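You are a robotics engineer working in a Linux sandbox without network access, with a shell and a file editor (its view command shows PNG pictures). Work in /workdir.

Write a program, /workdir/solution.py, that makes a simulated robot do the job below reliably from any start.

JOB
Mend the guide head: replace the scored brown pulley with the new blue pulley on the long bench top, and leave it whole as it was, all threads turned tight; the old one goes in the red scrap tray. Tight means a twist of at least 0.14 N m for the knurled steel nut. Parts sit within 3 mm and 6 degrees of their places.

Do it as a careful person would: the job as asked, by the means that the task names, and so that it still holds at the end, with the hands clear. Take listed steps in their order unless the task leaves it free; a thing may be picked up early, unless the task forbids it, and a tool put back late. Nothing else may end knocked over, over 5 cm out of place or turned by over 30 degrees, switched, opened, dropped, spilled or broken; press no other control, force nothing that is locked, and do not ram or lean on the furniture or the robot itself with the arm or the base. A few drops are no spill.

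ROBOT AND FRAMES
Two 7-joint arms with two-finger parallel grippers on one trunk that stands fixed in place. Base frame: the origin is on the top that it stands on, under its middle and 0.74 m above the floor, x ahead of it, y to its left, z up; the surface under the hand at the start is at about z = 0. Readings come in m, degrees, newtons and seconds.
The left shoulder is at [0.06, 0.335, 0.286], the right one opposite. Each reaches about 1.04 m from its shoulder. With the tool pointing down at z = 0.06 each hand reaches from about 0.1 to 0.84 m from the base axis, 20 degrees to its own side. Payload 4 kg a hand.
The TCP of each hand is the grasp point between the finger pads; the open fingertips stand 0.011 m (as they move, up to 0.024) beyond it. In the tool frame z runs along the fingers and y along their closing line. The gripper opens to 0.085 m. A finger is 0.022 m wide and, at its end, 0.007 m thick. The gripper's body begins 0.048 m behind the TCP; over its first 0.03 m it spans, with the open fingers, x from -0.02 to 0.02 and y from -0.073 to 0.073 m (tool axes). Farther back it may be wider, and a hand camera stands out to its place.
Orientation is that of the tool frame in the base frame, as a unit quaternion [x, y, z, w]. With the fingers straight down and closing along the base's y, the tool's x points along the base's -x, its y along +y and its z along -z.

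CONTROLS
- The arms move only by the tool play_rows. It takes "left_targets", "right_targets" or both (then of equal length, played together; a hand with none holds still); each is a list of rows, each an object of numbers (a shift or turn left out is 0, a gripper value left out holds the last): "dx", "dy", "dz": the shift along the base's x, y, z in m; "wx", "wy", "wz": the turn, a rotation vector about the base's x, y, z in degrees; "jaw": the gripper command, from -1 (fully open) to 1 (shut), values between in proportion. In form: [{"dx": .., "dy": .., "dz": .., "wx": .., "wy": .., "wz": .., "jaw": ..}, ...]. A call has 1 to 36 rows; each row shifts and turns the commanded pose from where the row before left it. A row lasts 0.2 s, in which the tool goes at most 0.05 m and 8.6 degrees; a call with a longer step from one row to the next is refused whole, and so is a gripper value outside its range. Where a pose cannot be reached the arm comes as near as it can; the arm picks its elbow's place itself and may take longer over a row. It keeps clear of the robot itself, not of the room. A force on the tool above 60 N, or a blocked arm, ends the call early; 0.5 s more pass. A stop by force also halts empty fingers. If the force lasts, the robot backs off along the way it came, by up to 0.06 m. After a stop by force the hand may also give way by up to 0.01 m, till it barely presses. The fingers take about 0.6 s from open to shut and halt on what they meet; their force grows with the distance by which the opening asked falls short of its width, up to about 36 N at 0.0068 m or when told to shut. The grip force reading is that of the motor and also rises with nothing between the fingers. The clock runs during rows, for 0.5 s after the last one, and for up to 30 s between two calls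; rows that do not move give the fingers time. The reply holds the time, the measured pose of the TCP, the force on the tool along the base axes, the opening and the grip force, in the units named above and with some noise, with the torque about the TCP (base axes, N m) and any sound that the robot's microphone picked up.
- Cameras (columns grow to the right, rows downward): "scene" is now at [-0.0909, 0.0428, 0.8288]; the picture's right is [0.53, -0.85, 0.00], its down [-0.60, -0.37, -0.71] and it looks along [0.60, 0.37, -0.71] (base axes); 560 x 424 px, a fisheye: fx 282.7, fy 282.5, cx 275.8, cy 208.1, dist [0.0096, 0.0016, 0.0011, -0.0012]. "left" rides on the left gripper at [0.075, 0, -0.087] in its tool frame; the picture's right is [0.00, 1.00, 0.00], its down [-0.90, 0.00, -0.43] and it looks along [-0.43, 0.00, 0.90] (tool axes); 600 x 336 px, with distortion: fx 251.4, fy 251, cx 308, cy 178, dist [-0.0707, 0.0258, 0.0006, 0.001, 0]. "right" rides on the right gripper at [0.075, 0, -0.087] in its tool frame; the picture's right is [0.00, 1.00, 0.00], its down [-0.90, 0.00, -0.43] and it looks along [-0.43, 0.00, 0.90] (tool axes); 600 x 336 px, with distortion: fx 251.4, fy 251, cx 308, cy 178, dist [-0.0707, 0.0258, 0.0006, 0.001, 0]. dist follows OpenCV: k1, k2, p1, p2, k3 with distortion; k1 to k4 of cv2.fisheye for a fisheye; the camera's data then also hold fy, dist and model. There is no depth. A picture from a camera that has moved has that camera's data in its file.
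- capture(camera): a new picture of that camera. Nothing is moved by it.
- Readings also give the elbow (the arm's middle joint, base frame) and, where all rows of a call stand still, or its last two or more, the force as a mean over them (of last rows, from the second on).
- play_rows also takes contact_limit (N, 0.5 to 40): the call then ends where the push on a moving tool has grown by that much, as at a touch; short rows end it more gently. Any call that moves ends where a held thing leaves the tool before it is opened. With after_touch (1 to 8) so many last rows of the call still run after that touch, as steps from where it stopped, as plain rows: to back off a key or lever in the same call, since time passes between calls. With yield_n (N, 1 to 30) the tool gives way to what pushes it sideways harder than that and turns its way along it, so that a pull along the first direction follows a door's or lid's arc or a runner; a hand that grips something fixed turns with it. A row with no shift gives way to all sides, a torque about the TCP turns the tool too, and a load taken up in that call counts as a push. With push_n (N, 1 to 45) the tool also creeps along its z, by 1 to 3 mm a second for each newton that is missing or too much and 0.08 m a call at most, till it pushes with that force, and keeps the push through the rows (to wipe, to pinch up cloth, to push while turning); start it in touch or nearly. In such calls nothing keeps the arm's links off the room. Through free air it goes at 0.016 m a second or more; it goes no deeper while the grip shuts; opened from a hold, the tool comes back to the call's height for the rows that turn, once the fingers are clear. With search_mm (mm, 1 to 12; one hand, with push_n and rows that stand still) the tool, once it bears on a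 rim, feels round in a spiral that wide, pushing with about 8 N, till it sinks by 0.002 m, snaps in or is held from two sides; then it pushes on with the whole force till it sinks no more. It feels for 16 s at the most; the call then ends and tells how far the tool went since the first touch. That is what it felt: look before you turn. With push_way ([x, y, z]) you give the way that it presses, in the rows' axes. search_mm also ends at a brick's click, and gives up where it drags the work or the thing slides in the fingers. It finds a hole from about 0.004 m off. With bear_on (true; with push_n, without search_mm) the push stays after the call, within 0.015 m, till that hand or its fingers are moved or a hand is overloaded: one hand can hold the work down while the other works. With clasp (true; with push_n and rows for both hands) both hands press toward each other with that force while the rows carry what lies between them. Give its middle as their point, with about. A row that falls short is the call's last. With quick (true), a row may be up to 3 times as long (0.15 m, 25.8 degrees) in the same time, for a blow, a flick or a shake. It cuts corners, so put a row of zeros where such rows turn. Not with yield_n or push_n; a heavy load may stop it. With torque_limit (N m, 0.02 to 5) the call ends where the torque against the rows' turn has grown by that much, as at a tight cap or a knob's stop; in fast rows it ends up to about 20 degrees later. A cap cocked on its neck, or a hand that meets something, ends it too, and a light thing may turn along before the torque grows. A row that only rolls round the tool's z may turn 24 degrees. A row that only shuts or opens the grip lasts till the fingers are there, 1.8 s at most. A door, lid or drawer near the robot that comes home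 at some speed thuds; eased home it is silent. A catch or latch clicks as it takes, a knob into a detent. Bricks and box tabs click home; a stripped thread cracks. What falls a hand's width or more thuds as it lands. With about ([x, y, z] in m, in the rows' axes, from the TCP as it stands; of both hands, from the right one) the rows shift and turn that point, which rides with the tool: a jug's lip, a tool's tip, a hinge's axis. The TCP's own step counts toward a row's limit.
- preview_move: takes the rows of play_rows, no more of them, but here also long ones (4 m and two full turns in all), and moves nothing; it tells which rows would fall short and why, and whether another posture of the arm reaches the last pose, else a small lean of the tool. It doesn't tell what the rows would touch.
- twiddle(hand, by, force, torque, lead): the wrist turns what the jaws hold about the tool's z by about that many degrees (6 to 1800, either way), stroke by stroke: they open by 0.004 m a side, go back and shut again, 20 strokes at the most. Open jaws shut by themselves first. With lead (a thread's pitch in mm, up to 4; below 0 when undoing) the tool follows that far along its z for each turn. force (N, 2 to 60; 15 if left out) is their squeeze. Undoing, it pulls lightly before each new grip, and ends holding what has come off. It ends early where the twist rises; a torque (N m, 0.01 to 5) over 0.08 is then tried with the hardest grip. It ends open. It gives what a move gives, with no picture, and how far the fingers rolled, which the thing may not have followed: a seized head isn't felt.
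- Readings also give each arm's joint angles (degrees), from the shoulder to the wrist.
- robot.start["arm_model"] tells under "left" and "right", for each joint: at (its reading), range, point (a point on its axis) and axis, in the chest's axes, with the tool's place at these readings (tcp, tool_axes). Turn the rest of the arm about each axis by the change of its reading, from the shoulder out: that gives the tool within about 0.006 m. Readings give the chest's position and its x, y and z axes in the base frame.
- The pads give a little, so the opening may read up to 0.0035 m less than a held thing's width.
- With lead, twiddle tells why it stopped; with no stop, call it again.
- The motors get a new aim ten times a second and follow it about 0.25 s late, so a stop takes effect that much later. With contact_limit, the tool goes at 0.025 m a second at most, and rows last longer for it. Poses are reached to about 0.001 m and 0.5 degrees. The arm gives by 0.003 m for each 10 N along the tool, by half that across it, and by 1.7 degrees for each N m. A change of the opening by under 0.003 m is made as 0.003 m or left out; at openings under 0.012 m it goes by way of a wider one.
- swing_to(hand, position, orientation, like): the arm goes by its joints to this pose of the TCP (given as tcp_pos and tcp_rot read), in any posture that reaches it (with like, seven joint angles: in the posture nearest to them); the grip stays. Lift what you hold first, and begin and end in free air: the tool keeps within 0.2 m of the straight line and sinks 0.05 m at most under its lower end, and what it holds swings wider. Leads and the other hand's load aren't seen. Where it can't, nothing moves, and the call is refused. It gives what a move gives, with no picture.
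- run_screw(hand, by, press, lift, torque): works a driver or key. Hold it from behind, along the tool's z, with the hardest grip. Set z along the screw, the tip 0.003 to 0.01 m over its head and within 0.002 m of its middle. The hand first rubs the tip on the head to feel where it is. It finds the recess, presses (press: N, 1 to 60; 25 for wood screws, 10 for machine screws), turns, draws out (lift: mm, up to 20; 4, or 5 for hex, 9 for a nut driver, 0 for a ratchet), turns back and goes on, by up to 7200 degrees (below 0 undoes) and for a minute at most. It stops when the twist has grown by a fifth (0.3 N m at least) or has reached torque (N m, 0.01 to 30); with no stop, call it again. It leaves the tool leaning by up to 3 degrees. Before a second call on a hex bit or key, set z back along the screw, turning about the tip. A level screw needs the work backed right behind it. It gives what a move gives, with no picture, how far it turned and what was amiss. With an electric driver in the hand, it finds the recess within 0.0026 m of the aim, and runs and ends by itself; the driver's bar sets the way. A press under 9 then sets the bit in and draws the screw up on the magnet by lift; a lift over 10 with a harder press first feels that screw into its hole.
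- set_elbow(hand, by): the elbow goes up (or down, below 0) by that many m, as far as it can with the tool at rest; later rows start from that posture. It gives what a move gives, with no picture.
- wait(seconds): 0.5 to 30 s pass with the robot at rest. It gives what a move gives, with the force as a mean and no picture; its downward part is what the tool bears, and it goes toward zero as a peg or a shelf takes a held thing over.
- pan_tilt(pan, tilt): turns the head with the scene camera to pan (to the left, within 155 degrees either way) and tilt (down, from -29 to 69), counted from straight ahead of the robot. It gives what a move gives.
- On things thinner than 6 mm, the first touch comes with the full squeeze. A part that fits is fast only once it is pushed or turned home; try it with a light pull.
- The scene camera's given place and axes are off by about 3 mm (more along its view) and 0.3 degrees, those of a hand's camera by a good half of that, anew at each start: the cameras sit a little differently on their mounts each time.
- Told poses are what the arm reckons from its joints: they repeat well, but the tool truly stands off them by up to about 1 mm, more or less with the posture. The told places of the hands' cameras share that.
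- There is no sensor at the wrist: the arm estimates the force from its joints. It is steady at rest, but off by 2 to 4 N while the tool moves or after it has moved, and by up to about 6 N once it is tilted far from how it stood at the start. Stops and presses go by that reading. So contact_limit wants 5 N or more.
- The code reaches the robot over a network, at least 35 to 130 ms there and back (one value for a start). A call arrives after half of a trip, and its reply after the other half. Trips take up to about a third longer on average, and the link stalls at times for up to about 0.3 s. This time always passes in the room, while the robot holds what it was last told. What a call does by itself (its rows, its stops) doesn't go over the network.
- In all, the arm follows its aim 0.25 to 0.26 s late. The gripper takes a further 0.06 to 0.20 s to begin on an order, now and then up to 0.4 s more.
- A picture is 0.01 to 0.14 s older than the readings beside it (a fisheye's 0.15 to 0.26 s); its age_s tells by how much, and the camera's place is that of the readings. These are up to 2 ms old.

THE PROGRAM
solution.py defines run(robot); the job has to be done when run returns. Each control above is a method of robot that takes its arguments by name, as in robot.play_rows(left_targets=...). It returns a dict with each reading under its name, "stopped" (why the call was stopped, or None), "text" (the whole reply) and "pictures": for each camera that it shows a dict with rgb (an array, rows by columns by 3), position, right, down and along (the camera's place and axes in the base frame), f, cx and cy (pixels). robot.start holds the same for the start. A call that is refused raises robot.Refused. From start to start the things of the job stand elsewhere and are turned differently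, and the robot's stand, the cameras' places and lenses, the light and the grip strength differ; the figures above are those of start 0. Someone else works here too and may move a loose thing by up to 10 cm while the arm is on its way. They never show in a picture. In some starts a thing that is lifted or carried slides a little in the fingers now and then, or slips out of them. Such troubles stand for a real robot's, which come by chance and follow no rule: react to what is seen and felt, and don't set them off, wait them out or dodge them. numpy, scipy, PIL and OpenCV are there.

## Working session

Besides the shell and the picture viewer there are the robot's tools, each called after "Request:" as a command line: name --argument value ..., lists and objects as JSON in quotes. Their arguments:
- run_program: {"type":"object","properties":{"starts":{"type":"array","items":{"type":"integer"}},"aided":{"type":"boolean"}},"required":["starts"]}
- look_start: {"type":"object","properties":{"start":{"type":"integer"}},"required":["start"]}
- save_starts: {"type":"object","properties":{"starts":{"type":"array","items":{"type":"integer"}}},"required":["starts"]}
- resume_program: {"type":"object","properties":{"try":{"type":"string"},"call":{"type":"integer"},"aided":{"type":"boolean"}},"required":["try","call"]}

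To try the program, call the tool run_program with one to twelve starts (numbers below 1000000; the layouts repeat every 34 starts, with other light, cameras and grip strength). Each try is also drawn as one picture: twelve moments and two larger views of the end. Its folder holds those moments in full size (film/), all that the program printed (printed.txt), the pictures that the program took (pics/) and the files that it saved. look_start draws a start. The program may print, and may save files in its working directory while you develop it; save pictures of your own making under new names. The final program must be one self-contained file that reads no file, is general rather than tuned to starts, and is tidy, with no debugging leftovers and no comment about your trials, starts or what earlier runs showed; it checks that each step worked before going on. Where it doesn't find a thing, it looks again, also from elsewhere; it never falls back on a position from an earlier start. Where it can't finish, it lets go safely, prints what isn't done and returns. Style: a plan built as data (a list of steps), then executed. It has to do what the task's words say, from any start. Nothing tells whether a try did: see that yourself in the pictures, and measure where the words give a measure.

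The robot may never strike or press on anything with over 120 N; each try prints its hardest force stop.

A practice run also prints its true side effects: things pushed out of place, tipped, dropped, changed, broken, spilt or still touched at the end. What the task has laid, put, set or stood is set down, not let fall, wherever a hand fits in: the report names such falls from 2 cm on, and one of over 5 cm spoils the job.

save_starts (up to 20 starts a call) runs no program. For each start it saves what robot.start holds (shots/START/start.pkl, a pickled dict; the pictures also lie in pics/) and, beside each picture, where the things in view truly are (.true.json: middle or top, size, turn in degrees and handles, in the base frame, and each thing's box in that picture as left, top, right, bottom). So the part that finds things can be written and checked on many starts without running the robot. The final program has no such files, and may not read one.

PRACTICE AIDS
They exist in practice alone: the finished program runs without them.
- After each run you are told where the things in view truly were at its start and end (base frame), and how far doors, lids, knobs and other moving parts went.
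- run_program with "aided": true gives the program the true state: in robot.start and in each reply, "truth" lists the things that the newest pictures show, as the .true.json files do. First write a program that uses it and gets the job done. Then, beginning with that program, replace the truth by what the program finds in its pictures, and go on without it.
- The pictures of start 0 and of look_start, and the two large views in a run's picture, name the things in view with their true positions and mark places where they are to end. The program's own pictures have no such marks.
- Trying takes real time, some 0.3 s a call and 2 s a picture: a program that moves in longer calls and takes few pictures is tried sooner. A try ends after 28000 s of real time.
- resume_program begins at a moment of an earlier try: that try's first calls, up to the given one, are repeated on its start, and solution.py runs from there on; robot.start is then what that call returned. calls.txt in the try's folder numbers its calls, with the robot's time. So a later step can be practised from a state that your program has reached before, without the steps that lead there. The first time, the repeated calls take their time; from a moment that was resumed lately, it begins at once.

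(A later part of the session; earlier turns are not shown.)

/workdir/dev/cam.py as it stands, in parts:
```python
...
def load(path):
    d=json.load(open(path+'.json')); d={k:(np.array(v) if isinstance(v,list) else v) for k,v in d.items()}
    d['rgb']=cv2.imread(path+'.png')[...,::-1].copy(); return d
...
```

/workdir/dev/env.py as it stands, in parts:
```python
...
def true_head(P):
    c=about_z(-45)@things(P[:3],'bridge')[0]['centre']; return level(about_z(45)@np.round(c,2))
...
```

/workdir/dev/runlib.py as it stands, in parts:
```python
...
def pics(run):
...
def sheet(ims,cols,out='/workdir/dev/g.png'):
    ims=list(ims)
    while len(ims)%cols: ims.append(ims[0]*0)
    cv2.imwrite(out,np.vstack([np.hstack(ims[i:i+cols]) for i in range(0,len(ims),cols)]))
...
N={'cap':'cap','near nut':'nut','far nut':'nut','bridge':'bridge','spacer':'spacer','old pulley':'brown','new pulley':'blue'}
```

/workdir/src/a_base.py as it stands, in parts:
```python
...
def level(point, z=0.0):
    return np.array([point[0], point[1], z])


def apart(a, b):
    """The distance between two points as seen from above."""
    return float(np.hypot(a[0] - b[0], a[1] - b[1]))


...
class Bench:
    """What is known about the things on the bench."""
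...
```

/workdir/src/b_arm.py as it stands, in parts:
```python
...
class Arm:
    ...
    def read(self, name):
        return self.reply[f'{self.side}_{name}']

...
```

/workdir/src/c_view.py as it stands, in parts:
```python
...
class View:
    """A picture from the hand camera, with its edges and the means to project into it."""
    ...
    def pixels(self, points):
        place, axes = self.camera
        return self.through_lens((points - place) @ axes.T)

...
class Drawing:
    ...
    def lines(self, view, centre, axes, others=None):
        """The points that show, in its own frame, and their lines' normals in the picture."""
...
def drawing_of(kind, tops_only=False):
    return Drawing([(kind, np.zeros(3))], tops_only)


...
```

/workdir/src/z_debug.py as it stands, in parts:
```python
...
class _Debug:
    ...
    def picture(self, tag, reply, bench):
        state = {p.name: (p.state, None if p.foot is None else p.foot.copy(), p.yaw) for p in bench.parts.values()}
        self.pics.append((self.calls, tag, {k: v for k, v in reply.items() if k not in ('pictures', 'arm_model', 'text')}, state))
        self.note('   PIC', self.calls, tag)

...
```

```bash
cd /workdir; cat src/c_sight.py
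```

```text
# ------------------------------------------------------------------------- finding things

def ground_grid(middle, radius, step):
    span = np.arange(-radius, radius + step / 2, step)
    return level(middle) + np.dstack([*np.meshgrid(span, span), np.zeros((len(span),) * 2)])


def offsets(radius, step, heights=(0.0,)):
    span = np.arange(-radius, radius + step / 2, step)
    return np.array(list(product(span, span, heights)))


def candidates(views, colour, size, middle, radius, heights, solids):
    """Places where the views show a patch of this colour and size, the likeliest first."""
    grid, found = ground_grid(middle, radius, 0.003), []
    maps = [view.likeness(colour) for view in views]
    for z in heights:
        points, votes = grid + z * UP, np.zeros(grid.shape[:2], np.float32)
        for view, likeness in zip(views, maps):
            vote = sample(likeness, view.pixels(points))
            some = vote > 0.05
            votes[some] += vote[some] * view.sees(points[some], solids)
        votes = cv2.GaussianBlur(votes, (0, 0), size / 0.009) / len(views)
        room = distances(solids, points)
        votes *= (room > 0.004) & ((room < 0.02) | (z == heights[0]))
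        peaks = (votes == cv2.dilate(votes, np.ones((5, 5)))) & (votes > 0.06)
        found += zip(votes[peaks], points[peaks])
    places = []
    for _, point in sorted(found, key=lambda item: -item[0]):
        if all(np.linalg.norm(point - other) > 0.018 for other in places):
            places.append(point)
    return places


def head_drawing():
    model = Bench()
    model.put_head(np.zeros(3), 0.0)
    return Drawing([(replace(part.kind, upper=(), lower=()), part.centre)
                    for part in model.those('fitted') if part.kind is not SPACER], True)


def find_head(views, middle):
    """The centre and yaw of the head, known by its cap and what lies round that; or None."""
    drawing, tries = head_drawing(), []
    for cap in candidates(views, 'yellow', CAP.width, middle, 0.4, [CAP.seat + CAP.height], [])[:12]:
        centres = level(cap) + offsets(0.006, 0.002)
        for yaw in range(0, 180, 3):
            evidence = drawing.match(views, centres, about_z(yaw))
            tries.append((evidence.max(), [*centres[evidence.argmax(), :2], yaw]))
    if not tries:
        return None
    best, share = fit(drawing, views, lambda n: (level(n), about_z(n[2])),
                      max(tries, key=lambda item: item[0])[1], np.array([0.01, 0.01, 5]))
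    outward = bearing(level(best) - SHOULDER)
    return (level(best), outward + wrap(best[2] - outward, 180)) if share > 0.5 else None


def measure_head(views, centre, yaw, mount):
    """Fit the head's place and the camera's mount together; the mount is changed in place."""
    def place(numbers):
        mount[:] = numbers[3:]
        return level(numbers), about_z(numbers[2])

    drawing, slides, shifts = head_drawing(), [], offsets(14, 1)[:, None, :2]
    for view in views:
        points, normals = drawing.lines(view, centre, about_z(yaw), [])
        strength = view.edge_strength(view.pixels(centre + points @ about_z(yaw).T) + shifts, normals)
        slides.append(shifts[(strength / (strength + 0.04)).sum(axis=1).argmax()])
    spread = np.array([0.01, 0.01, 2, 0.002, 0.002, 0.003, 0.2, 0.2, 0.2])
    numbers, share = fit(drawing, views, place, [*centre[:2], yaw, 0, 0, 0, 0, 0, 0], spread,
                         reaches=(5, 3, 2, 2), slides=slides)
    return (place(numbers)[0], numbers[2]) if share > 0.5 else None


def stereo_points(first, second):
    """Points in space from corners that are followed between two views."""
    a, b = (view.colour.mean(axis=2).astype(np.uint8) for view in (first, second))
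    corners = cv2.goodFeaturesToTrack(a, 900, 0.01, 4, mask=first.free.astype(np.uint8))
    ray = first.rays(corners)
    guess = second.pixels(first.camera[0] + ray * (0.1 - first.camera[0][2]) / ray[:, 2:])
    moved = cv2.calcOpticalFlowPyrLK(
        a, b, corners, np.ascontiguousarray(guess[:, None], np.float32),
        winSize=(13, 13), maxLevel=2, flags=cv2.OPTFLOW_USE_INITIAL_FLOW)[0]
    other, base = second.rays(moved), second.camera[0] - first.camera[0]
    normal = np.cross(ray, other)
    depth = (np.cross(base, other) * normal).sum(axis=1) / ((normal * normal).sum(axis=1) + 1e-12)
    points = first.camera[0] + ray * depth[:, None]
    miss = np.linalg.norm(second.pixels(points) - moved[:, 0], axis=1)
    return points[(miss < 0.8) & (sample(second.free, moved[:, 0]) > 0.9)]


def find_leaflet(pairs, centre):
    """A wedge that surely holds the leaflet, from the print on its leaning face; or None."""
    points = np.vstack([stereo_points(*pair) for pair in pairs]) - centre
    points = points[(points[:, 2] > 0.02) & (points[:, 2] < LEAFLET_SIZE[2])
                    & (np.hypot(points[:, 0], points[:, 1]) < 0.6)]
    inside = np.zeros(len(points), bool)
    for yaw in range(0, 360, 2):
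        foot = points @ about_z(yaw)[:, 1] - LEAFLET_SLOPE * points[:, 2]
        near = (np.abs(foot[:, None] - foot) < 0.004) & (foot[:, None] > 0)
        if near.any() and near.sum(axis=1).max() > inside.sum():
            inside, best = near[near.sum(axis=1).argmax()], yaw
    if inside.sum() < 25:
        return None
    face = points[inside]
    best, foot = least_squares(
        lambda n: face @ about_z(n[0])[:, 1] - LEAFLET_SLOPE * face[:, 2] - n[1],
        [best, 0.1], loss='soft_l1', f_scale=0.002).x
    along = np.sort(face @ about_z(best)[:, 0])
    along = max(np.split(along, np.flatnonzero(np.diff(along) > 0.1) + 1), key=len)
    length, depth, height = LEAFLET_SIZE
    middle = centre + about_z(best) @ [(along[1] + along[-2]) / 2, foot + depth / 2, 0]
    length = max(2 * length - (along[-2] - along[1]), length + 0.04)
    return Solid(middle, length, depth, height, about_z(best), slope=LEAFLET_SLOPE)


def find_tray(views, middle, solids):
    """The red tray, or None."""
    grid, (length, width, height) = ground_grid(middle, 0.45, 0.003), TRAY_SIZE
    votes = np.zeros(grid.shape[:2], np.float32)
    for view in views:
        red, ends = view.likeness('red'), [view.pixels(grid + z * UP) for z in (0.005, height)]
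        shown = np.minimum(*(sample(view.free, end) for end in ends))
        votes += shown * (2 * np.minimum(*(sample(red, end) for end in ends)) - 1)
    best = (0.25, None)
    for yaw in range(0, 180, 3):
        shape = Solid(np.zeros(3), length, width, 1.0, about_z(yaw), 0.01)
        inside = shape.distance(ground_grid(np.zeros(3), 0.09, 0.003) + UP / 2) < 0
        fullness = cv2.filter2D(np.clip(votes, -1, 1), -1, inside / np.float32(inside.sum()))
        if fullness.max() > best[0]:
            foot = grid[fullness > fullness.max() - 0.01].mean(axis=0)
            best = (fullness.max(), Solid(foot, length, width, height, about_z(yaw)))
    return best[1]


def attitudes(kind, anyhow):
    """Ways a part may lie: as it rests on a flat top, or tilted anyhow."""
    if kind.oblong:
        tilts, rolls = ((0, 12, -12, 24, -24), (0, 30, -30, 60, -60, 90)) if anyhow else ((0,), (0, 90))
        return [about_z(yaw) @ about_y(tilt) @ Rotation.from_euler('x', roll, degrees=True).as_matrix()
                for yaw in range(0, 180, 6 if anyhow else 3) for tilt in tilts for roll in rolls]
    tilts = range(0, 181, 18) if anyhow else (0, 90, 180) + ((49,) if kind.collar else ())
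    return [about_z(yaw) @ about_y(tilt) for tilt in tilts if tilt <= 90 or not kind.reversible
            for yaw in np.linspace(0, 360, int(20 * np.sin(np.radians(tilt))) + 1, endpoint=False)]


def lowest(kind, axes):
    """How far below its middle a part reaches."""
    return -min((rim @ axes[2]).min() for rim in rims_of(kind))


@lru_cache(maxsize=None)
def rims_of(kind):
    return [tier.rims(0.003) for tier in kind.tiers]


def locate_upright(part, views, solids, radius):
    """The centre and axes of a part that stands about where it is thought to; or None."""
    kind, yaw = part.kind, bearing(part.axes[:, 0])
    drawing, centres = drawing_of(kind, True), part.centre + offsets(radius, 0.0007)
    tries = [(drawing.match(views, centres, about_z(yaw + turn), solids), yaw + turn)
             for turn in ((-4, -2, 0, 2, 4) if kind.oblong else (0,))]
    evidence, yaw = max(tries, key=lambda item: item[0].max())

    def place(numbers):
        return level(numbers, part.centre[2]), about_z(numbers[2] if kind.oblong else 0.0)

    numbers, share = fit(drawing, views, place, [*centres[evidence.argmax(), :2], yaw],
                         np.array([0.005, 0.005, 3]), solids)
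    return (*place(numbers), share)


def locate_anyhow(kind, views, near, solids, anyhow):
    """The best reading of the views as a part near this place: evidence, centre, axes."""
    drawing, tries = drawing_of(kind), []
    reach, step = (0.045, 0.003) if kind.oblong else (0.25 * kind.width + 0.006, 0.002)
    for axes in attitudes(kind, anyhow):
        if anyhow:
            centres = near + offsets(reach, step, np.arange(-0.009, 0.01, 0.003))
        else:
            centres = level(near, lowest(kind, axes)) + offsets(reach, step)
        evidence = drawing.match(views, centres, axes, solids)
        tries.append((evidence.max(), centres[evidence.argmax()], axes))
    readings = []
    for _, centre, axes in sorted(tries, key=lambda item: -item[0])[:8]:
        def place(numbers):
            return numbers[:3], Rotation.from_rotvec(numbers[3:], degrees=True).as_matrix() @ axes

        numbers, share = fit(drawing, views, place, [*centre, 0, 0, 0],
                             np.array([0.003, 0.003, 0.002, 5, 5, 5]), solids, (3, 2))
        centre, axes = place(numbers)
        sunk = distances(solids, centre + np.vstack(rims_of(kind)) @ axes.T).min() < -0.005
        if not sunk and centre[2] > lowest(kind, axes) - 0.004:
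            readings.append((drawing.match(views, centre[None], axes, solids)[0], share, centre, axes))
    return max(readings, key=lambda item: item[0], default=None)
```

```bash
cd /workdir; cat src/d_hand.py; cat src/e_job_aided.py
```

```text
# ------------------------------------------------------------------- moving and handling

HOVER = 0.07            # how far above a grip the hand looks and waits
YAWS = np.arange(-330.0, 0.0, 15.0)
LEANS = (0, 5, -5, 10, -10, 15, 20, -20, 25, 30, -30, 35, 40, -40, 45)


class Dropped(Trouble):
    """The part is no longer between the fingers."""


def grip_pose(kind, foot, yaw, lean=0.0):
    """The tool pose that holds a part of this kind, standing at `foot`, by its sides."""
    tip, tilt = fingertip(kind.width), np.radians(lean)
    height = kind.toe + tip * np.cos(tilt) + 0.011 * abs(np.sin(tilt))
    back = (tip - 0.007) * np.sin(tilt)
    return Pose(foot + about_z(yaw) @ [back, 0, height], yaw, lean)


def open_for(kind):
    return kind.width + 0.016


class Hand:
    """The left hand with what it holds: plans its way among the known things."""

    def __init__(self, arm, bench):
        self.arm, self.bench = arm, bench
        self.part = None
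        self.offset = None      # from the TCP to the held part's foot, turned with the yaw
        self.twist = 0.0        # the held part's yaw less the tool's

    def foot_at(self, pose):
        return pose.at + about_z(pose.yaw) @ self.offset

    def pose_for(self, foot, yaw):
        """The pose that brings the held part, upright, to `foot`."""
        return Pose(foot - about_z(yaw) @ self.offset, yaw, self.arm.pose.lean)

    def room(self, poses, opening, solids, laden=False):
        """The least clearance of the hand, and of its load, in these poses."""
        skin = hand_points(opening)
        points = [pose.at + skin @ pose.axes.T for pose in poses]
        if laden:
            rim = self.part.kind.solid(self.offset, self.twist).outline(0.008)[0]
            points += [pose.at + rim @ about_z(pose.yaw).T for pose in poses]
        return clearance(solids, np.vstack(points))

    def workable(self, poses, opening, solids, liked, least=0.003):
        """Those of the poses that can be entered from above, the best first."""
        rated = []
        for pose in poses:
            way = [pose.raised(up) for up in (0, 0.03, HOVER)]
            if all(step.in_reach() for step in way):
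                room = self.room(way, opening, solids)
                if room > least:
                    cost = abs(pose.lean) / 5 + abs(pose.yaw - liked) / 200 - min(room, 0.02) * 300
                    rated.append((cost, pose))
        return [pose for _, pose in sorted(rated, key=lambda item: item[0])]

    def route(self, goal, opening):
        """The lowest clear way to the goal, or None."""
        start, laden = self.arm.pose, self.part is not None
        solids = self.bench.everything()
        least = min(0.01, self.room([start, goal], opening, solids, laden) - 0.001)
        detours = product((0, 0.03, 0.06, 0.1, 0.16, 0.23, 0.3), (0, 0.04, -0.04, 0.09))
        for lift, bulge in sorted(detours, key=lambda d: d[0] + abs(d[1]) / 2):
            height = max(start.at[2], goal.at[2], min(start.at[2], goal.at[2]) + lift)
            a, b = (replace(pose, at=level(pose.at, height)) for pose in (start, goal))
            across = between(a, b, bulge)
            fine = [step for pair in zip([a] + across, across) for step in line(*pair, 0.012)]
            if (all(pose.in_reach(170) for pose in across[2:-1])
                    and self.room(fine, opening, solids, laden) > least):
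                way = line(start, a, 0.03) + across + line(b, goal, 0.03)
                if self.arm.can_follow(way):
                    return way
        return None

    def travel(self, goals, opening=None):
        """Go to the first of the goals that there is a way to, and return it."""
        for goal in goals[:6]:
            way = self.route(goal, self.arm.opening if opening is None else opening)
            if way:
                stopped = self.arm.play(way, opening)
                self.check_hold()
                if stopped or np.linalg.norm(self.arm.at - goal.at) > 0.005:
                    raise Trouble(f'the arm did not get through ({stopped})')
                self.arm.settle()
                return goal
        raise Trouble('there is no clear way for the arm')

    def check_hold(self):
        """Notice a part that has left the fingers."""
        if self.part is None:
            return
        if (self.arm.opening < self.part.kind.width - 0.005
                or 'left the tool' in (self.arm.reply['stopped'] or '')):
            part, self.part = self.part, None
            part.state, part.foot = 'lost', self.foot_at(self.arm.pose)
            raise Dropped(f'the {part.name} slipped out of the fingers')

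    def close_on(self, part, grip):
        """Go down on a part and shut the fingers on it."""
        if self.arm.move(grip, 0.005, contact_limit=8) and self.arm.at[2] > grip.at[2] + 0.002:
            self.arm.move(grip.raised(HOVER))
            raise Trouble(f'the fingers met something above the {part.name}')
        if abs(self.arm.set_jaws(0.0) - part.kind.width + 0.001) > 0.003:
            self.arm.play(line(grip, grip.raised(HOVER), 0.02), open_for(part.kind))
            raise Trouble(f'the fingers did not get hold of the {part.name}')

    def take_up(self, part, foot):
        """Count the gripped part, whose underside is at `foot`, as held."""
        pose = self.arm.pose
        self.part, part.state = part, 'held'
        self.offset = about_z(-pose.yaw) @ (foot - pose.at)
        self.twist = 0.0

    def lift_to(self, height):
        """Raise the held part straight up till its underside is at this height."""
        rise = max(height - self.foot_at(self.arm.pose)[2], 0.0)
        stopped = self.arm.move(self.arm.pose.raised(rise), 0.008)
        self.check_hold()
        if stopped:
            raise Trouble(f'the {self.part.name} is stuck')

    def lower_to(self, pose, limit=6):
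        """Lower the held part till it bears; returns how far above the pose that was."""
        touched = self.arm.move(pose.raised(-0.004), 0.003, contact_limit=limit)
        self.check_hold()
        return self.arm.at[2] - pose.at[2] if touched else None

    def let_go(self, state, height):
        """Open the fingers on a part that stands at this height, and rise off it."""
        part, pose = self.part, self.arm.pose
        part.state, part.foot = state, level(self.foot_at(pose), height)
        part.yaw, self.part = pose.yaw + self.twist, None
        self.arm.play(line(pose, pose.raised(HOVER), 0.015), part.kind.width + 0.012)
        self.arm.settle()


# -------------------------------------------------------------------------------- the job

ABOVE_AXLES = 0.096


class Job:
    def __init__(self, robot):
        self.robot = robot
        self.arm, self.bench = Arm(robot, 'left'), Bench()
        self.hand = Hand(self.arm, self.bench)
        self.sight = Sight(robot, self.arm, self.bench)

    def survey(self, _):
        right = Arm(self.robot, 'right')
        right.move(replace(right.pose, at=np.array([0.25, -0.15, 0.42])))
        self.arm.move(Pose(np.array([0.42, 0.50, 0.40]), -45.0))
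        self.robot.pan_tilt(pan=45, tilt=58)
        self.sight.look('scene', 'scene')
        T = self.robot.start['truth']
        self.sight.things = (T['things'] if isinstance(T, dict) else T) + self.sight.things
        c = about_z(-45) @ self.sight.named('bridge')[0]['centre']
        self.bench.put_head(about_z(45) @ np.round(c, 2), 45.0)
        self.sight.see_furniture()
        new = self.bench.parts['new pulley']
        seen = list(self.sight.things)
        for tag, yaw, back in (('ov1', -60.0, 0.0), ('ov2', -60.0, 0.06)):
            pose = Pose(self.bench.on_head(-back + 0.03, 0, 0.50), yaw, 15.0)
            self.arm.move(pose.shifted(-pose.axes @ LENS))
            seen += self.sight.look(tag)
        new.foot = level([t for t in seen if t['name'] == 'blue pulley' and t['centre'][2] < 0.02][-1]['centre'])
        for tag, yaw, z, lean in (('c1', -135., 0.17, 0.), ('c3', -90., 0.15, 15.), ('c2', -45., 0.15, 0.), ('c4', -200., 0.17, 0.)):
            self.hand.travel([Pose(self.bench.on_head(0.01, 0, z), yaw, lean)])
            self.sight.look(tag)

    # -- finding and picking up

    def refind(self, part, tag):
        self.sight.look(f'{tag}:{part.name}')
        found = self.sight.find(part)
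        if found is None:
            return False
        DEBUG.note('  found', part.name, found[0], found[1], 'tilt', found[2], 'moved', found[0] - part.foot)
        if found[2] > 10:
            raise Trouble(f'{part.name} is tilted by {found[2]}')
        part.foot, part.yaw = found[:2]
        return True

    def recover(self, part):
        pose = self.arm.pose
        self.arm.set_jaws(0.07)
        self.sight.look(f'lost:{part.name}')
        self.hand.travel([Pose(level(pose.at, 0.2), pose.yaw, pose.lean)], FULL_OPENING)
        self.robot.wait(seconds=2)
        if not self.refind(part, 'lost2'):
            self.hand.travel([Pose(self.bench.on_head(0.03, 0, 0.42), -60., 15.)])
            if not self.refind(part, 'lost3'):
                raise Trouble(f'{part.name} not found')
        part.state = 'loose'
        if apart(part.foot, self.bench.seat_of(part)) < 0.004:
            part.state = 'fitted'
        elif part.foot[2] > 0.006:
            raise Trouble(f'{part.name} lies on something')

    def across(self):
        """The yaws at which the fingers close across the head."""
        return [self.bench.yaw - 180, self.bench.yaw - 360, self.bench.yaw]

    def pick_up(self, part, leans=LEANS):
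        if part.state == 'lost':
            self.recover(part)
        if part.state == 'fitted':
            return self.pull_off(part)
        kind = part.kind
        for _ in range(4):
            yaws = YAWS if kind is not BRIDGE else wrap(part.yaw, 180) + np.array([0, -180, -360])
            grips = [grip_pose(kind, part.foot, yaw, lean) for lean in leans for yaw in yaws]
            grips = self.hand.workable(grips, open_for(kind), self.bench.everything(part), self.across()[0])
            grip = self.hand.travel([grip.raised(HOVER) for grip in grips], open_for(kind))
            before = part.foot
            if not self.refind(part, 'hover'):
                part.state = 'lost'
                raise Dropped(f'{part.name} is not where it was')
            if apart(before, part.foot) < 0.004:
                break
        yaw = grip.yaw + (wrap(part.yaw - grip.yaw, 180) if kind is BRIDGE else 0)
        grip = grip_pose(kind, part.foot, yaw, grip.lean)
        self.arm.move(grip.raised(0.03))
        self.sight.look(f'low:{part.name}')
        self.hand.close_on(part, grip)
        self.sight.look(f'gripped:{part.name}')
        self.hand.take_up(part, part.foot)
        self.hand.lift_to(0.04)

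    def pull_off(self, part):
        kind = part.kind
        grips = [grip_pose(kind, part.foot, yaw, lean) for lean in LEANS[:5] for yaw in self.across()]
        grips = self.hand.workable(grips, kind.width + 0.012, self.bench.surroundings(), self.across()[0], 0.0)
        grip = self.hand.travel([grip.raised(HOVER) for grip in grips], kind.width + 0.014).raised(-HOVER)
        self.sight.look(f'hover:{part.name}')
        self.hand.close_on(part, grip)
        self.sight.look(f'gripped:{part.name}')
        self.hand.take_up(part, part.foot)
        self.hand.lift_to(ABOVE_AXLES)
        self.sight.look(f'lifted:{part.name}')

    # -- putting down

    def parking_poses(self, part):
        bench, hand, kind = self.bench, self.hand, part.kind
        solids = bench.everything()
        loose = [p.solid for p in bench.parts.values() if p.state == 'loose']
        spots = [bench.on_head(u, v) for u in np.arange(-0.3, 0.31, 0.02) for v in np.arange(-0.16, 0.17, 0.02)]
        yaws = self.across()[0] + np.array([0, 90, 45, -45, -90, -180])
        for spot in sorted(spots, key=lambda s: apart(s, bench.centre) + apart(s, self.arm.at) / 2):
            for yaw in yaws:
                pose = hand.pose_for(spot, yaw)
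                rim = kind.solid(spot + 0.005 * UP, yaw + hand.twist).outline(0.008)[0]
                if (pose.in_reach(135) and min(s.distance(rim).min() for s in solids) > 0.03
                        and all(s.distance(rim).min() > 0.045 for s in loose)
                        and min(s.distance(pose.at + hand_points(open_for(kind)) @ pose.axes.T).min() for s in solids) > 0.015
                        and hand.workable([pose], open_for(kind), solids, yaw)):
                    yield pose
                    break

    def park(self, part):
        pose = next(self.parking_poses(part))
        self.hand.travel([pose.raised(0.04)])
        self.sight.look(f'carried:{part.name}')
        self.arm.move(pose.raised(0.012), 0.01, contact_limit=8)
        self.hand.check_hold()
        above = self.hand.lower_to(pose, 5)
        DEBUG.note('  parked', part.name, 'above', above)
        self.hand.let_go('loose', 0.0)
        self.refind(part, 'parked')

    def seat(self, part, yaws, rest):
        """Bring the held part over its axle and lower it till it rests at about that height."""
        foot = level(self.bench.seat_of(part), rest)
        poses = self.hand.workable([self.hand.pose_for(foot, yaw) for yaw in yaws], part.kind.width + 0.012,
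                                   self.bench.surroundings(), yaws[0], 0.0)
        rise = ABOVE_AXLES - rest
        pose = self.hand.travel([pose.raised(rise) for pose in poses]).raised(-rise)
        self.sight.look(f'over:{part.name}')
        above = self.hand.lower_to(pose, 8)
        DEBUG.note('  seat', part.name, 'above', above)
        if above is not None and above > 0.005:
            self.sight.look(f'missed:{part.name}')
            self.arm.play([self.arm.pose] * 3, push_n=10, search_mm=5)
            self.hand.check_hold()
            above = self.hand.lower_to(replace(self.arm.pose, at=level(self.arm.pose.at, pose.at[2])), 8)
            DEBUG.note('  searched', part.name, 'above', above)
        self.sight.look(f'seated:{part.name}')
        return above

    # -- steps

    def take_off(self, part):
        self.pick_up(part)
        self.park(part)

    def scrap(self, part):
        self.pick_up(part)
        for _ in range(3):
            tray = self.bench.tray
            poses = [self.hand.pose_for(tray.foot + TRAY_FLOOR * UP, yaw) for yaw in YAWS]
            poses = self.hand.workable(poses, part.kind.width + 0.012, self.bench.everything(), self.arm.pose.yaw, 0.0)
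            pose = self.hand.travel([pose.raised(HOVER) for pose in poses]).raised(-HOVER)
            self.sight.look('tray')
            self.sight.see_furniture()
            if apart(tray.foot, self.bench.tray.foot) < 0.005:
                break
        DEBUG.note('  tray above', self.hand.lower_to(pose, 5))
        self.hand.let_go('scrapped', TRAY_FLOOR)
        self.refind(part, 'scrapped')

    def fit(self, part):
        self.pick_up(part)
        if abs(self.arm.pose.lean) > 12:
            self.park(part)
            self.pick_up(part, LEANS[:1])
        above = self.seat(part, self.across(), part.kind.seat)
        if above is not None and above > 0.005:
            raise Trouble(f'{part.name} did not go on')
        self.hand.let_go('fitted', part.kind.seat)
        self.refind(part, 'fitted')

    def stroke_for(self, nut):
        """The grip at the low end of the widest stroke that there is room for, and its sweep."""
        seat, solids, best = self.bench.seat_of(nut), self.bench.surroundings(nut), None
        yaws = np.arange(-330.0, 0.0, 10.0)
        for lean in LEANS[:5]:
            grips = [grip_pose(NUT, seat, yaw, lean) for yaw in yaws]
            rooms = [min(0.02, min(s.distance(g.at + hand_points(0.038) @ g.axes.T).min() for s in solids)) if g.in_reach(140) else -1 for g in grips]
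            for count, first in product((14, 12, 10, 8, 6), range(len(yaws))):
                room = min(rooms[first:first + count + 1])
                if first + count < len(yaws) and room > 0.004:
                    middle = yaws[first] + 5 * count
                    worth = count + room * 300 - abs(lean) / 2 - abs(middle - self.across()[0]) / 50
                    if best is None or worth > best[0]:
                        best = worth, grips[first], 10.0 * count
        DEBUG.note('  stroke', best[1].yaw, best[1].lean, best[2])
        return best[1:]

    def turning(self, start, by, axis, lead=PITCH):
        count = int(np.ceil(abs(by) / (8 if start.lean else 23)))
        return [start.turned(by * k / count, axis).raised(lead * by * k / count / 360) for k in range(count + 1)]

    def unscrew(self, nut):
        if nut.state != 'fitted':
            return self.take_off(nut)
        arm, axis = self.arm, self.bench.seat_of(nut)
        grip, sweep = self.stroke_for(nut)
        self.hand.travel([grip.raised(0.05)], open_for(NUT))
        self.sight.look(f'hover:{nut.name}')
        self.hand.close_on(nut, grip)
        for turns in np.arange(0, THREAD_TURNS + 3, sweep / 360):
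            held = grip.raised(PITCH * min(turns, THREAD_TURNS))
            if turns:
                arm.play(self.turning(held.turned(sweep, axis), -sweep, axis, 0), NUT.width + 0.011)
            way = self.turning(held.raised(0.003), sweep, axis)
            arm.play(way + way[-1:] * 2, 0.0)
            if arm.read('force')[2] > -6 and arm.at[2] > way[-1].at[2] - 0.0015:
                if not arm.move(way[-1].raised(0.008), 0.002, contact_limit=10):
                    break
        else:
            raise Trouble(f'{nut.name} does not come off')
        DEBUG.note('  off after turns', turns + sweep / 360)
        self.hand.take_up(nut, level(axis, arm.pose.at[2] - (grip.at[2] - axis[2])))
        self.hand.check_hold()
        self.hand.lift_to(ABOVE_AXLES)
        self.sight.look(f'lifted:{nut.name}')
        self.park(nut)

    def screw_on(self, nut):
        arm, axis = self.arm, self.bench.seat_of(nut)
        grip, sweep = self.stroke_for(nut)
        self.pick_up(nut, [grip.lean])
        above = self.seat(nut, [grip.yaw + sweep], NUT.seat + THREAD_TURNS * PITCH)
        self.hand.part, nut.state, nut.foot = None, 'fitted', axis
        top, turns, stops = grip.turned(sweep, axis), 0.0, 0
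        while turns < THREAD_TURNS + 3:
            held = top.raised(PITCH * max(THREAD_TURNS - turns, 0))
            if turns:
                arm.play(self.turning(held.turned(arm.pose.yaw - top.yaw, axis), top.yaw - arm.pose.yaw, axis, 0), NUT.width + 0.011)
                arm.set_jaws(0.0)
            way = self.turning(held.raised(-0.001), -sweep, axis)
            if stops:
                way = line(way[0], way[0].turned(-30, axis), 1)
            stopped = arm.play(way, torque_limit=0.3)
            turns += max(top.yaw - arm.pose.yaw, 1) / 360
            stops = stops + 1 if stopped else 0
            if stops == 2:
                break
        DEBUG.note('  on after turns', turns, 'stops', stops)
        arm.play(line(arm.pose, arm.pose.raised(0.05), 0.015), open_for(NUT))
        self.refind(nut, 'tight')
        nut.foot = axis

    def press_on(self, cap):
        self.pick_up(cap, LEANS[:1])
        self.seat(cap, self.across(), AXLE_TOP[0] - 0.003)
        self.arm.play([self.arm.pose] * 10, push_n=25)
        self.sight.look('pressed:cap')
        self.hand.let_go('fitted', CAP.seat)
        self.refind(cap, 'fitted')
        top = Pose(self.bench.on_head(0, 0, CAP.seat + CAP.height + fingertip(0)), self.arm.pose.yaw)
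        self.arm.set_jaws(0.0)
        self.arm.move(top.raised(0.015))
        self.arm.move(top.raised(-0.004), 0.002, contact_limit=6)
        self.arm.play([self.arm.pose] * 10, push_n=45)
        self.arm.move(top.raised(0.01))
        self.arm.move(top.raised(-0.004), 0.002, contact_limit=6)
        self.arm.move(top.raised(0.06))
        self.arm.set_jaws(FULL_OPENING)
        self.refind(cap, 'final')


PLAN = [
    ('survey', None),
    ('take_off', 'cap'),
    ('unscrew', 'far nut'),
    ('unscrew', 'near nut'),
    ('take_off', 'bridge'),
    ('take_off', 'spacer'),
    ('scrap', 'old pulley'),
    ('fit', 'new pulley'),
    ('fit', 'spacer'),
    ('fit', 'bridge'),
    ('screw_on', 'near nut'),
    ('screw_on', 'far nut'),
    ('press_on', 'cap'),
]


def run(robot):
    job = Job(robot)
    for action, name in PLAN:
        for attempt in range(4):
            DEBUG.note('STEP', action, name)
            try:
                getattr(job, action)(job.bench.parts.get(name))
                break
            except Trouble as trouble:
                DEBUG.note('TROUBLE', trouble)
                print(action, name, trouble)
                if job.hand.part is not None or 'tilted' in str(trouble) or 'lies' in str(trouble):
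                    job.sight.look('end')
                    return
        else:
            return
    print('done')
```

```bash
cd /workdir; cat src/z_debug.py; cat dev/env.py dev/runlib.py dev/build.sh; cat dev/t_up.py; cat dev/t_leaf.py; cat dev/t_cal.py
```

```text
# ---------------------------------------------------------------------------- development log
import pickle as _pickle


class _Debug:
    def __init__(self):
        self.lines, self.pics, self.calls = [], [], 0

    def note(self, *words):
        self.lines.append(' '.join(str(np.round(w, 4).tolist()) if isinstance(w, (np.ndarray, float)) else str(w) for w in words))

    def picture(self, tag, reply, bench):
        state = {p.name: (p.state, None if p.foot is None else p.foot.copy(), p.yaw) for p in bench.parts.values()}
        self.pics.append((self.calls, tag, {k: v for k, v in reply.items() if k not in ('pictures', 'arm_model', 'text')}, state))
        self.note('   PIC', self.calls, tag)

    def save(self):
        open('log.txt', 'w').write('\n'.join(self.lines) + '\n')
        _pickle.dump(self.pics, open('pics.pkl', 'wb'))


DEBUG = _Debug()


class _Spy:
    def __init__(self, robot):
        self._robot, self.start, self.Refused = robot, robot.start, robot.Refused

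    def __getattr__(self, name):
        def call(**k):
            DEBUG.calls += 1
            r = getattr(self._robot, name)(**k)
            if name == 'preview_move':
                if 'short' in r['text']:
                    DEBUG.note('  ', DEBUG.calls, 'preview', r['text'][:200])
            elif name != 'capture':
                known = ('t:', 'left_', 'right_', 'chest', 'head pan', 'right joints', 'left joints', 'truth')
                extra = [l[:160] for l in r['text'].split('\n') if not l.startswith(known)]
                a = Rotation.from_quat(r['left_tcp_rot']).as_matrix()
                opts = {x: y for x, y in k.items() if 'targets' not in x}
                n = len(k.get('left_targets', []))
                DEBUG.note('  ', DEBUG.calls, f"t{r['t']} n{n}", r['left_tcp_pos'], f"y{bearing(a[:, 1]) - 90:.1f} l{np.degrees(np.arcsin(a[2, 0])):.1f}",
                           'F', r['left_force'], 'Tz', r['left_torque'][2], 'w', r['left_width'], r['left_gripper_force'],
                           'j7', r['left_joint angles'][6], 'el', r['left_elbow'][2], opts or '', extra or '')
            return r
        return call


_run = run


def run(robot):
    try:
        _run(_Spy(robot))
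    except BaseException:
        import traceback
        DEBUG.note(traceback.format_exc())
        print(traceback.format_exc()[-700:])
    finally:
        DEBUG.save()
import sys,time; sys.path.insert(0,'/workdir/dev')
from runlib import *
from runlib import load as loadpic
import os
for _f in ['a_base','b_arm','c_view','c_sight','d_hand','e_job']:
    if os.path.exists(f'/workdir/src/{_f}.py') and not (_f in os.environ.get('SKIP','')):
        exec(compile(open(f'/workdir/src/{_f}.py').read(),f'/workdir/src/{_f}.py','exec'))
np.set_printoptions(suppress=True,linewidth=170,precision=4)
RUNS=['014_start0']+sorted(x.split('/')[-1] for x in glob.glob('/workdir/runs/015_*'))
def things(P,word):
    return [t for p in P for t in p['truth'] if word in t['name'] and 'centre' in t]
def true_head(P):
    c=about_z(-45)@things(P[:3],'bridge')[0]['centre']; return level(about_z(45)@np.round(c,2))
def overlay(view,px,sc=2,col=(0,0,255),im=None):
    if im is None:
        im=view.picture['rgb'][...,::-1].copy(); im[view.free<.5]//=2; im[view.free<.5,1]+=30
        im=cv2.resize(im,None,fx=sc,fy=sc,interpolation=cv2.INTER_CUBIC)
    for u,v in px:
        if abs(u)<2000 and abs(v)<2000: cv2.circle(im,(int(round((u+.5)*sc-.5)),int(round((v+.5)*sc-.5))),1,col,-1)
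    return im
import pickle,json,numpy as np,cv2,glob,sys
sys.path.insert(0,'/workdir/dev')
from cam import load,proj
def pics(run):
    L=pickle.load(open(f'/workdir/runs/{run}/pics.pkl','rb')); out=[]
    F=sorted([f for f in glob.glob(f'/workdir/runs/{run}/pics/*.png') if not f.split('/')[-1].startswith('000')],key=lambda f:int(f.split('/')[-1].split('_')[0]))
    assert len(F)==len(L),(len(F),len(L))
    for (n,tag,rep,state),f in zip(L,F):
        f=[f]
        T=rep.get('truth'); T=T['things'] if isinstance(T,dict) else T
        out.append(dict(n=n,tag=tag,rep=rep,state=state,truth=T,file=f[0][:-4] if f else None))
    return out
def crop(p,P,half=40,sc=4):
    c=load(p['file']); u,v=proj(c,np.array(P)); 
    im=cv2.getRectSubPix(c['rgb'][...,::-1].copy(),(2*half,2*half),(float(u),float(v)))
    im=cv2.resize(im,None,fx=sc,fy=sc,interpolation=cv2.INTER_CUBIC); cv2.putText(im,f"{p['n']} {p['tag']}",(3,14),0,0.45,(0,255,255),1); return im
def sheet(ims,cols,out='/workdir/dev/g.png'):
    ims=list(ims)
    while len(ims)%cols: ims.append(ims[0]*0)
    cv2.imwrite(out,np.vstack([np.hstack(ims[i:i+cols]) for i in range(0,len(ims),cols)]))
def tool_of(c):
    y=c['right']; x=-0.903*c['down']-0.430*c['along']; x/=np.linalg.norm(x); z=np.cross(x,y); A=np.array([x,y,z]).T
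    return c['position']-A@[0.075,0,-0.087],A
N={'cap':'cap','near nut':'nut','far nut':'nut','bridge':'bridge','spacer':'spacer','old pulley':'brown','new pulley':'blue'}
#!/bin/bash
# build.sh files... -> solution.py
cd /workdir/src; cat "$@" > ../solution.py; python3 -m pyflakes ../solution.py 2>/dev/null; python3 -c "import ast;ast.parse(open('/workdir/solution.py').read())"
exec(open('/workdir/dev/env.py').read())
M=pickle.load(open('/workdir/dev/mounts.pkl','rb'))
from collections import defaultdict
R=defaultdict(list); rng=np.random.default_rng(0); ims=[]
for run in RUNS:
    P=pics(run); x=M[run]; mount=x[3:]; c0=true_head(P); off=level(x)-c0
    for p in P:
        if ':' not in p['tag']: continue
        t,n=p['tag'].split(':')
        if t not in('hover','parked','low') or p['state'][n][0]!='loose': continue
        b=Bench(); b.put_head(level(x),x[2]); part=b.parts[n]
        T=min([q for q in p['truth'] if N[n] in q['name'] and 'centre' in q],key=lambda q:apart(q['centre'],p['state'][n][1]))
        part.centre=level(T['centre'],part.kind.height/2)+level(rng.uniform(-.003,.003,2)); part.axes=about_z(T['yaw']+2); part.state='loose'
        v=View(loadpic(p['file']),round(part.kind.width+(0.012 if t=='parked' else .016),3),mount)
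        c,a,share=locate_upright(part,[v],[],0.006)
        ax=tool_of(v.picture)[1]; e=about_z(-bearing(ax[:,1])+90)@level(c-T['centre']-off)*1e3
        R[n.split()[-1],t].append([*e[:2],share,wrap(bearing(a[:,0])-T['yaw'],180) if part.kind.oblong else 0])
        if np.hypot(*e[:2])>1.5 or share<.55: print(run,p['n'],p['tag'],e.round(1),share)
for k,r in sorted(R.items()):
    r=np.array(r); print(k,len(r),'mean',r.mean(0).round(2),'sd',r.std(0).round(2),'min share',r[:,2].min().round(2))
exec(open('/workdir/dev/env.py').read())
M=pickle.load(open('/workdir/dev/mounts.pkl','rb'))
for run in RUNS:
    P=pics(run); mount=M[run][3:]; c0=true_head(P)
    V=[View(loadpic(p['file']),.085,mount) for p in P if p['tag'] in('ov1','ov2')]
    T=things(P,'leaflet')[0]; pts=stereo_points(*V); q=(pts-level(T['centre']))@about_z(T['yaw'])
    q=q[(abs(q[:,0])<.21)&(abs(q[:,1]+.0965-.6*q[:,2])<.02)&(q[:,2]>0.01)]
    x=least_squares(lambda n:q[:,1]-n[0]-n[1]*q[:,2]-n[2]*q[:,0],[-.1,.6,0],loss='cauchy',f_scale=.002).x
    print(run,len(q),x,q[:,0].min().round(3),q[:,0].max().round(3),q[:,2].max().round(3))
exec(open('/workdir/dev/env.py').read())
b0=Bench(); b0.put_head(np.zeros(3),0)
D=Drawing([(replace(p.kind,upper=(),lower=()),p.centre) for p in b0.those('fitted') if p.kind is not SPACER],True)
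M={}
for run in RUNS:
    P=pics(run); mount=np.zeros(6); c0=true_head(P)
    tags={'c1':.085,'c2':.085,'c3':.085,'c4':.085,'hover:far nut':.041,'hover:near nut':.041}
    V=[View(loadpic([p for p in P if p['tag']==t][0]['file']),w,mount) for t,w in tags.items()]
    t=time.time()
    start=np.r_[c0[:2]+[0.002,-0.002],46,np.zeros(6)]
    def place(x):
        mount[:]=x[3:]; return level(x),about_z(x[2])
    slides=[]
    for v in V:
        c,a=place(start); pts,n=D.lines(v,c,a,[]); px=v.pixels(c+pts@a.T)
        g=np.array(list(product(range(-14,15),repeat=2))); s=v.edge_strength(px+g[:,None],n); slides.append(g[(s/(s+.04)).sum(1).argmax()])
    x,q=fit(D,V,place,start,np.array([.01,.01,2,.002,.002,.003,.2,.2,.2]),reaches=(5,3,2,2),slides=slides)
    print(run,'head err mm',((x[:2]-c0[:2])*1e3).round(2),'yaw',round(x[2],2),'mount',(x[3:6]*1e3).round(1),x[6:].round(2),'q',round(q,2),'t',round(time.time()-t,1))
    M[run]=x
pickle.dump(M,open('dev/mounts.pkl','wb'))
```

View /workdir/start0/pics/000_scene.png

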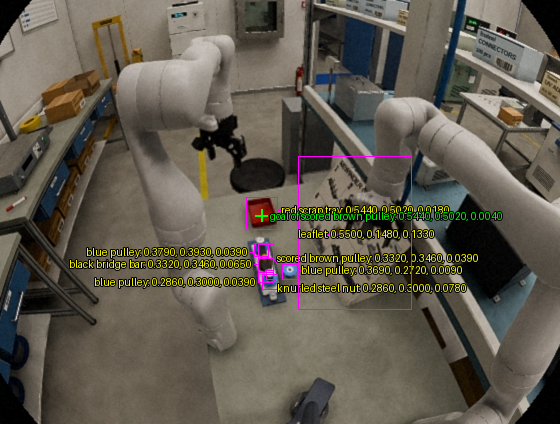

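```bash
cd /workdir; cat > dev/t_ov.py <<'EOF'
exec(open('/workdir/dev/env.py').read())
M=pickle.load(open('/workdir/dev/mounts.pkl','rb'))
ims=[]
for run in ['014_start0','015_start9','015_start18']:
    P=pics(run); x=M[run]; mount=x[3:]; c0=true_head(P); off=level(x)-c0
    for tag in ['low:cap','hover:cap','low:new pulley','hover:new pulley']:
        p=[p for p in P if p['tag']==tag and p['state'][tag.split(':')[1]][0]=='loose'][-1]
        n=tag.split(':')[1]; b=Bench(); part=b.parts[n]
        T=min([q for q in p['truth'] if N[n] in q['name'] and 'centre' in q],key=lambda q:apart(q['centre'],p['state'][n][1]))
        c=level(T['centre'],part.kind.height/2)+off
        v=View(loadpic(p['file']),round(part.kind.width+.016,3),mount)
        pts,_=drawing_of(part.kind).lines(v,c,np.eye(3))
        px=v.pixels(c+pts); u=v.pixels(c); half=30 if n=='cap' else 60; sc=300//(2*half)
        u=np.round(u).astype(int)
        im=cv2.getRectSubPix(v.picture['rgb'][...,::-1].copy(),(2*half,2*half),(float(u[0])-.5,float(u[1])-.5))
        im=cv2.resize(im,(300,300),interpolation=cv2.INTER_CUBIC); s=300/(2*half)
        for q in px: cv2.circle(im,tuple(np.round((q-u+half+.5)*s-.5).astype(int).tolist()),1,(0,0,255),-1)
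        ims.append(im)
sheet(ims,4)
EOF
SKIP=d_hand python3 dev/t_ov.py
```

```text
Traceback (most recent call last):
  File "/workdir/dev/t_ov.py", line 7, in <module>
    p=[p for p in P if p['tag']==tag and p['state'][tag.split(':')[1]][0]=='loose'][-1]
      ~~~~~~~~~~~~~~~~~~~~~~~~~~~~~~~~~~~~~~~~~~~~~~~~~~~~~~~~~~~~~~~~~~~~~~~~~~~~~^^^^
IndexError: list index out of range
```

View /workdir/dev/g.png

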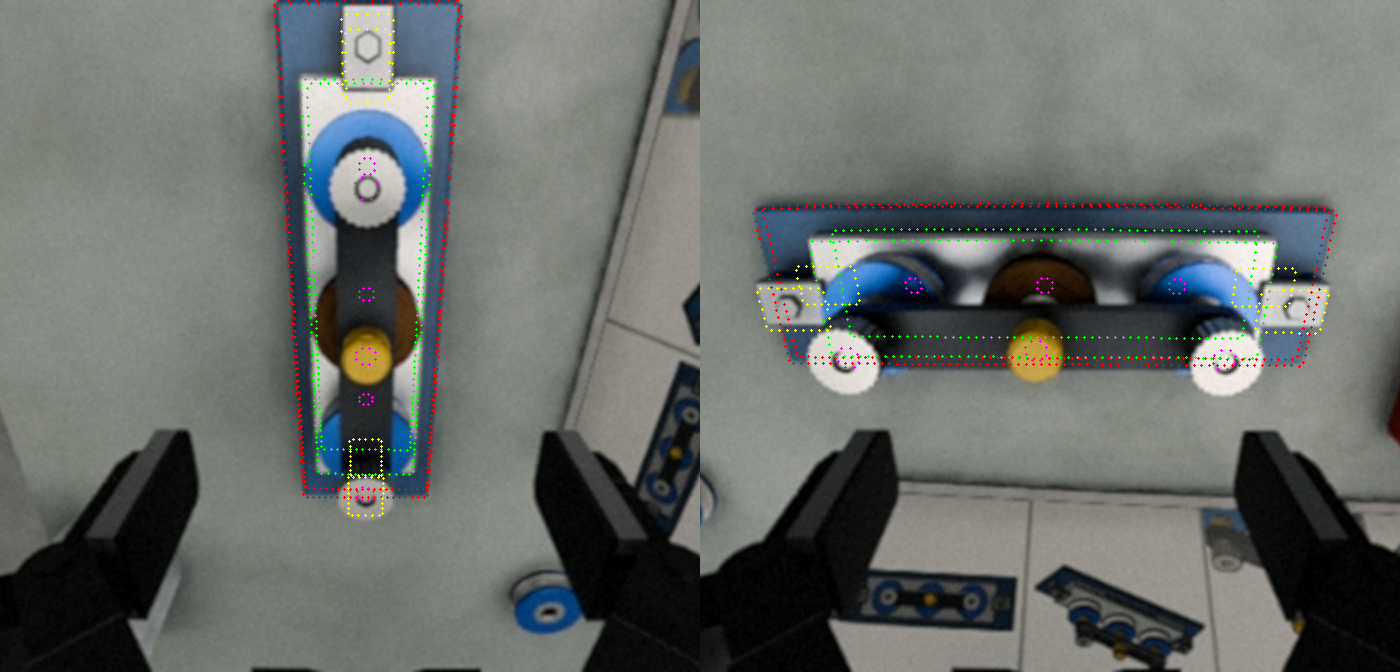

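```bash
cd /workdir; python3 - <<'EOF'
s=open('dev/t_ov.py').read()
s=s.replace("p=[p for p in P if p['tag']==tag and p['state'][tag.split(':')[1]][0]=='loose'][-1]","p=[p for p in P if p['tag']==tag][-1]")
s=s.replace("['014_start0','015_start9','015_start18']","['015_start12','015_start9','015_start18']")
open('dev/t_ov.py','w').write(s)
EOF
SKIP=d_hand python3 dev/t_ov.py
```

```text
(no output)
```

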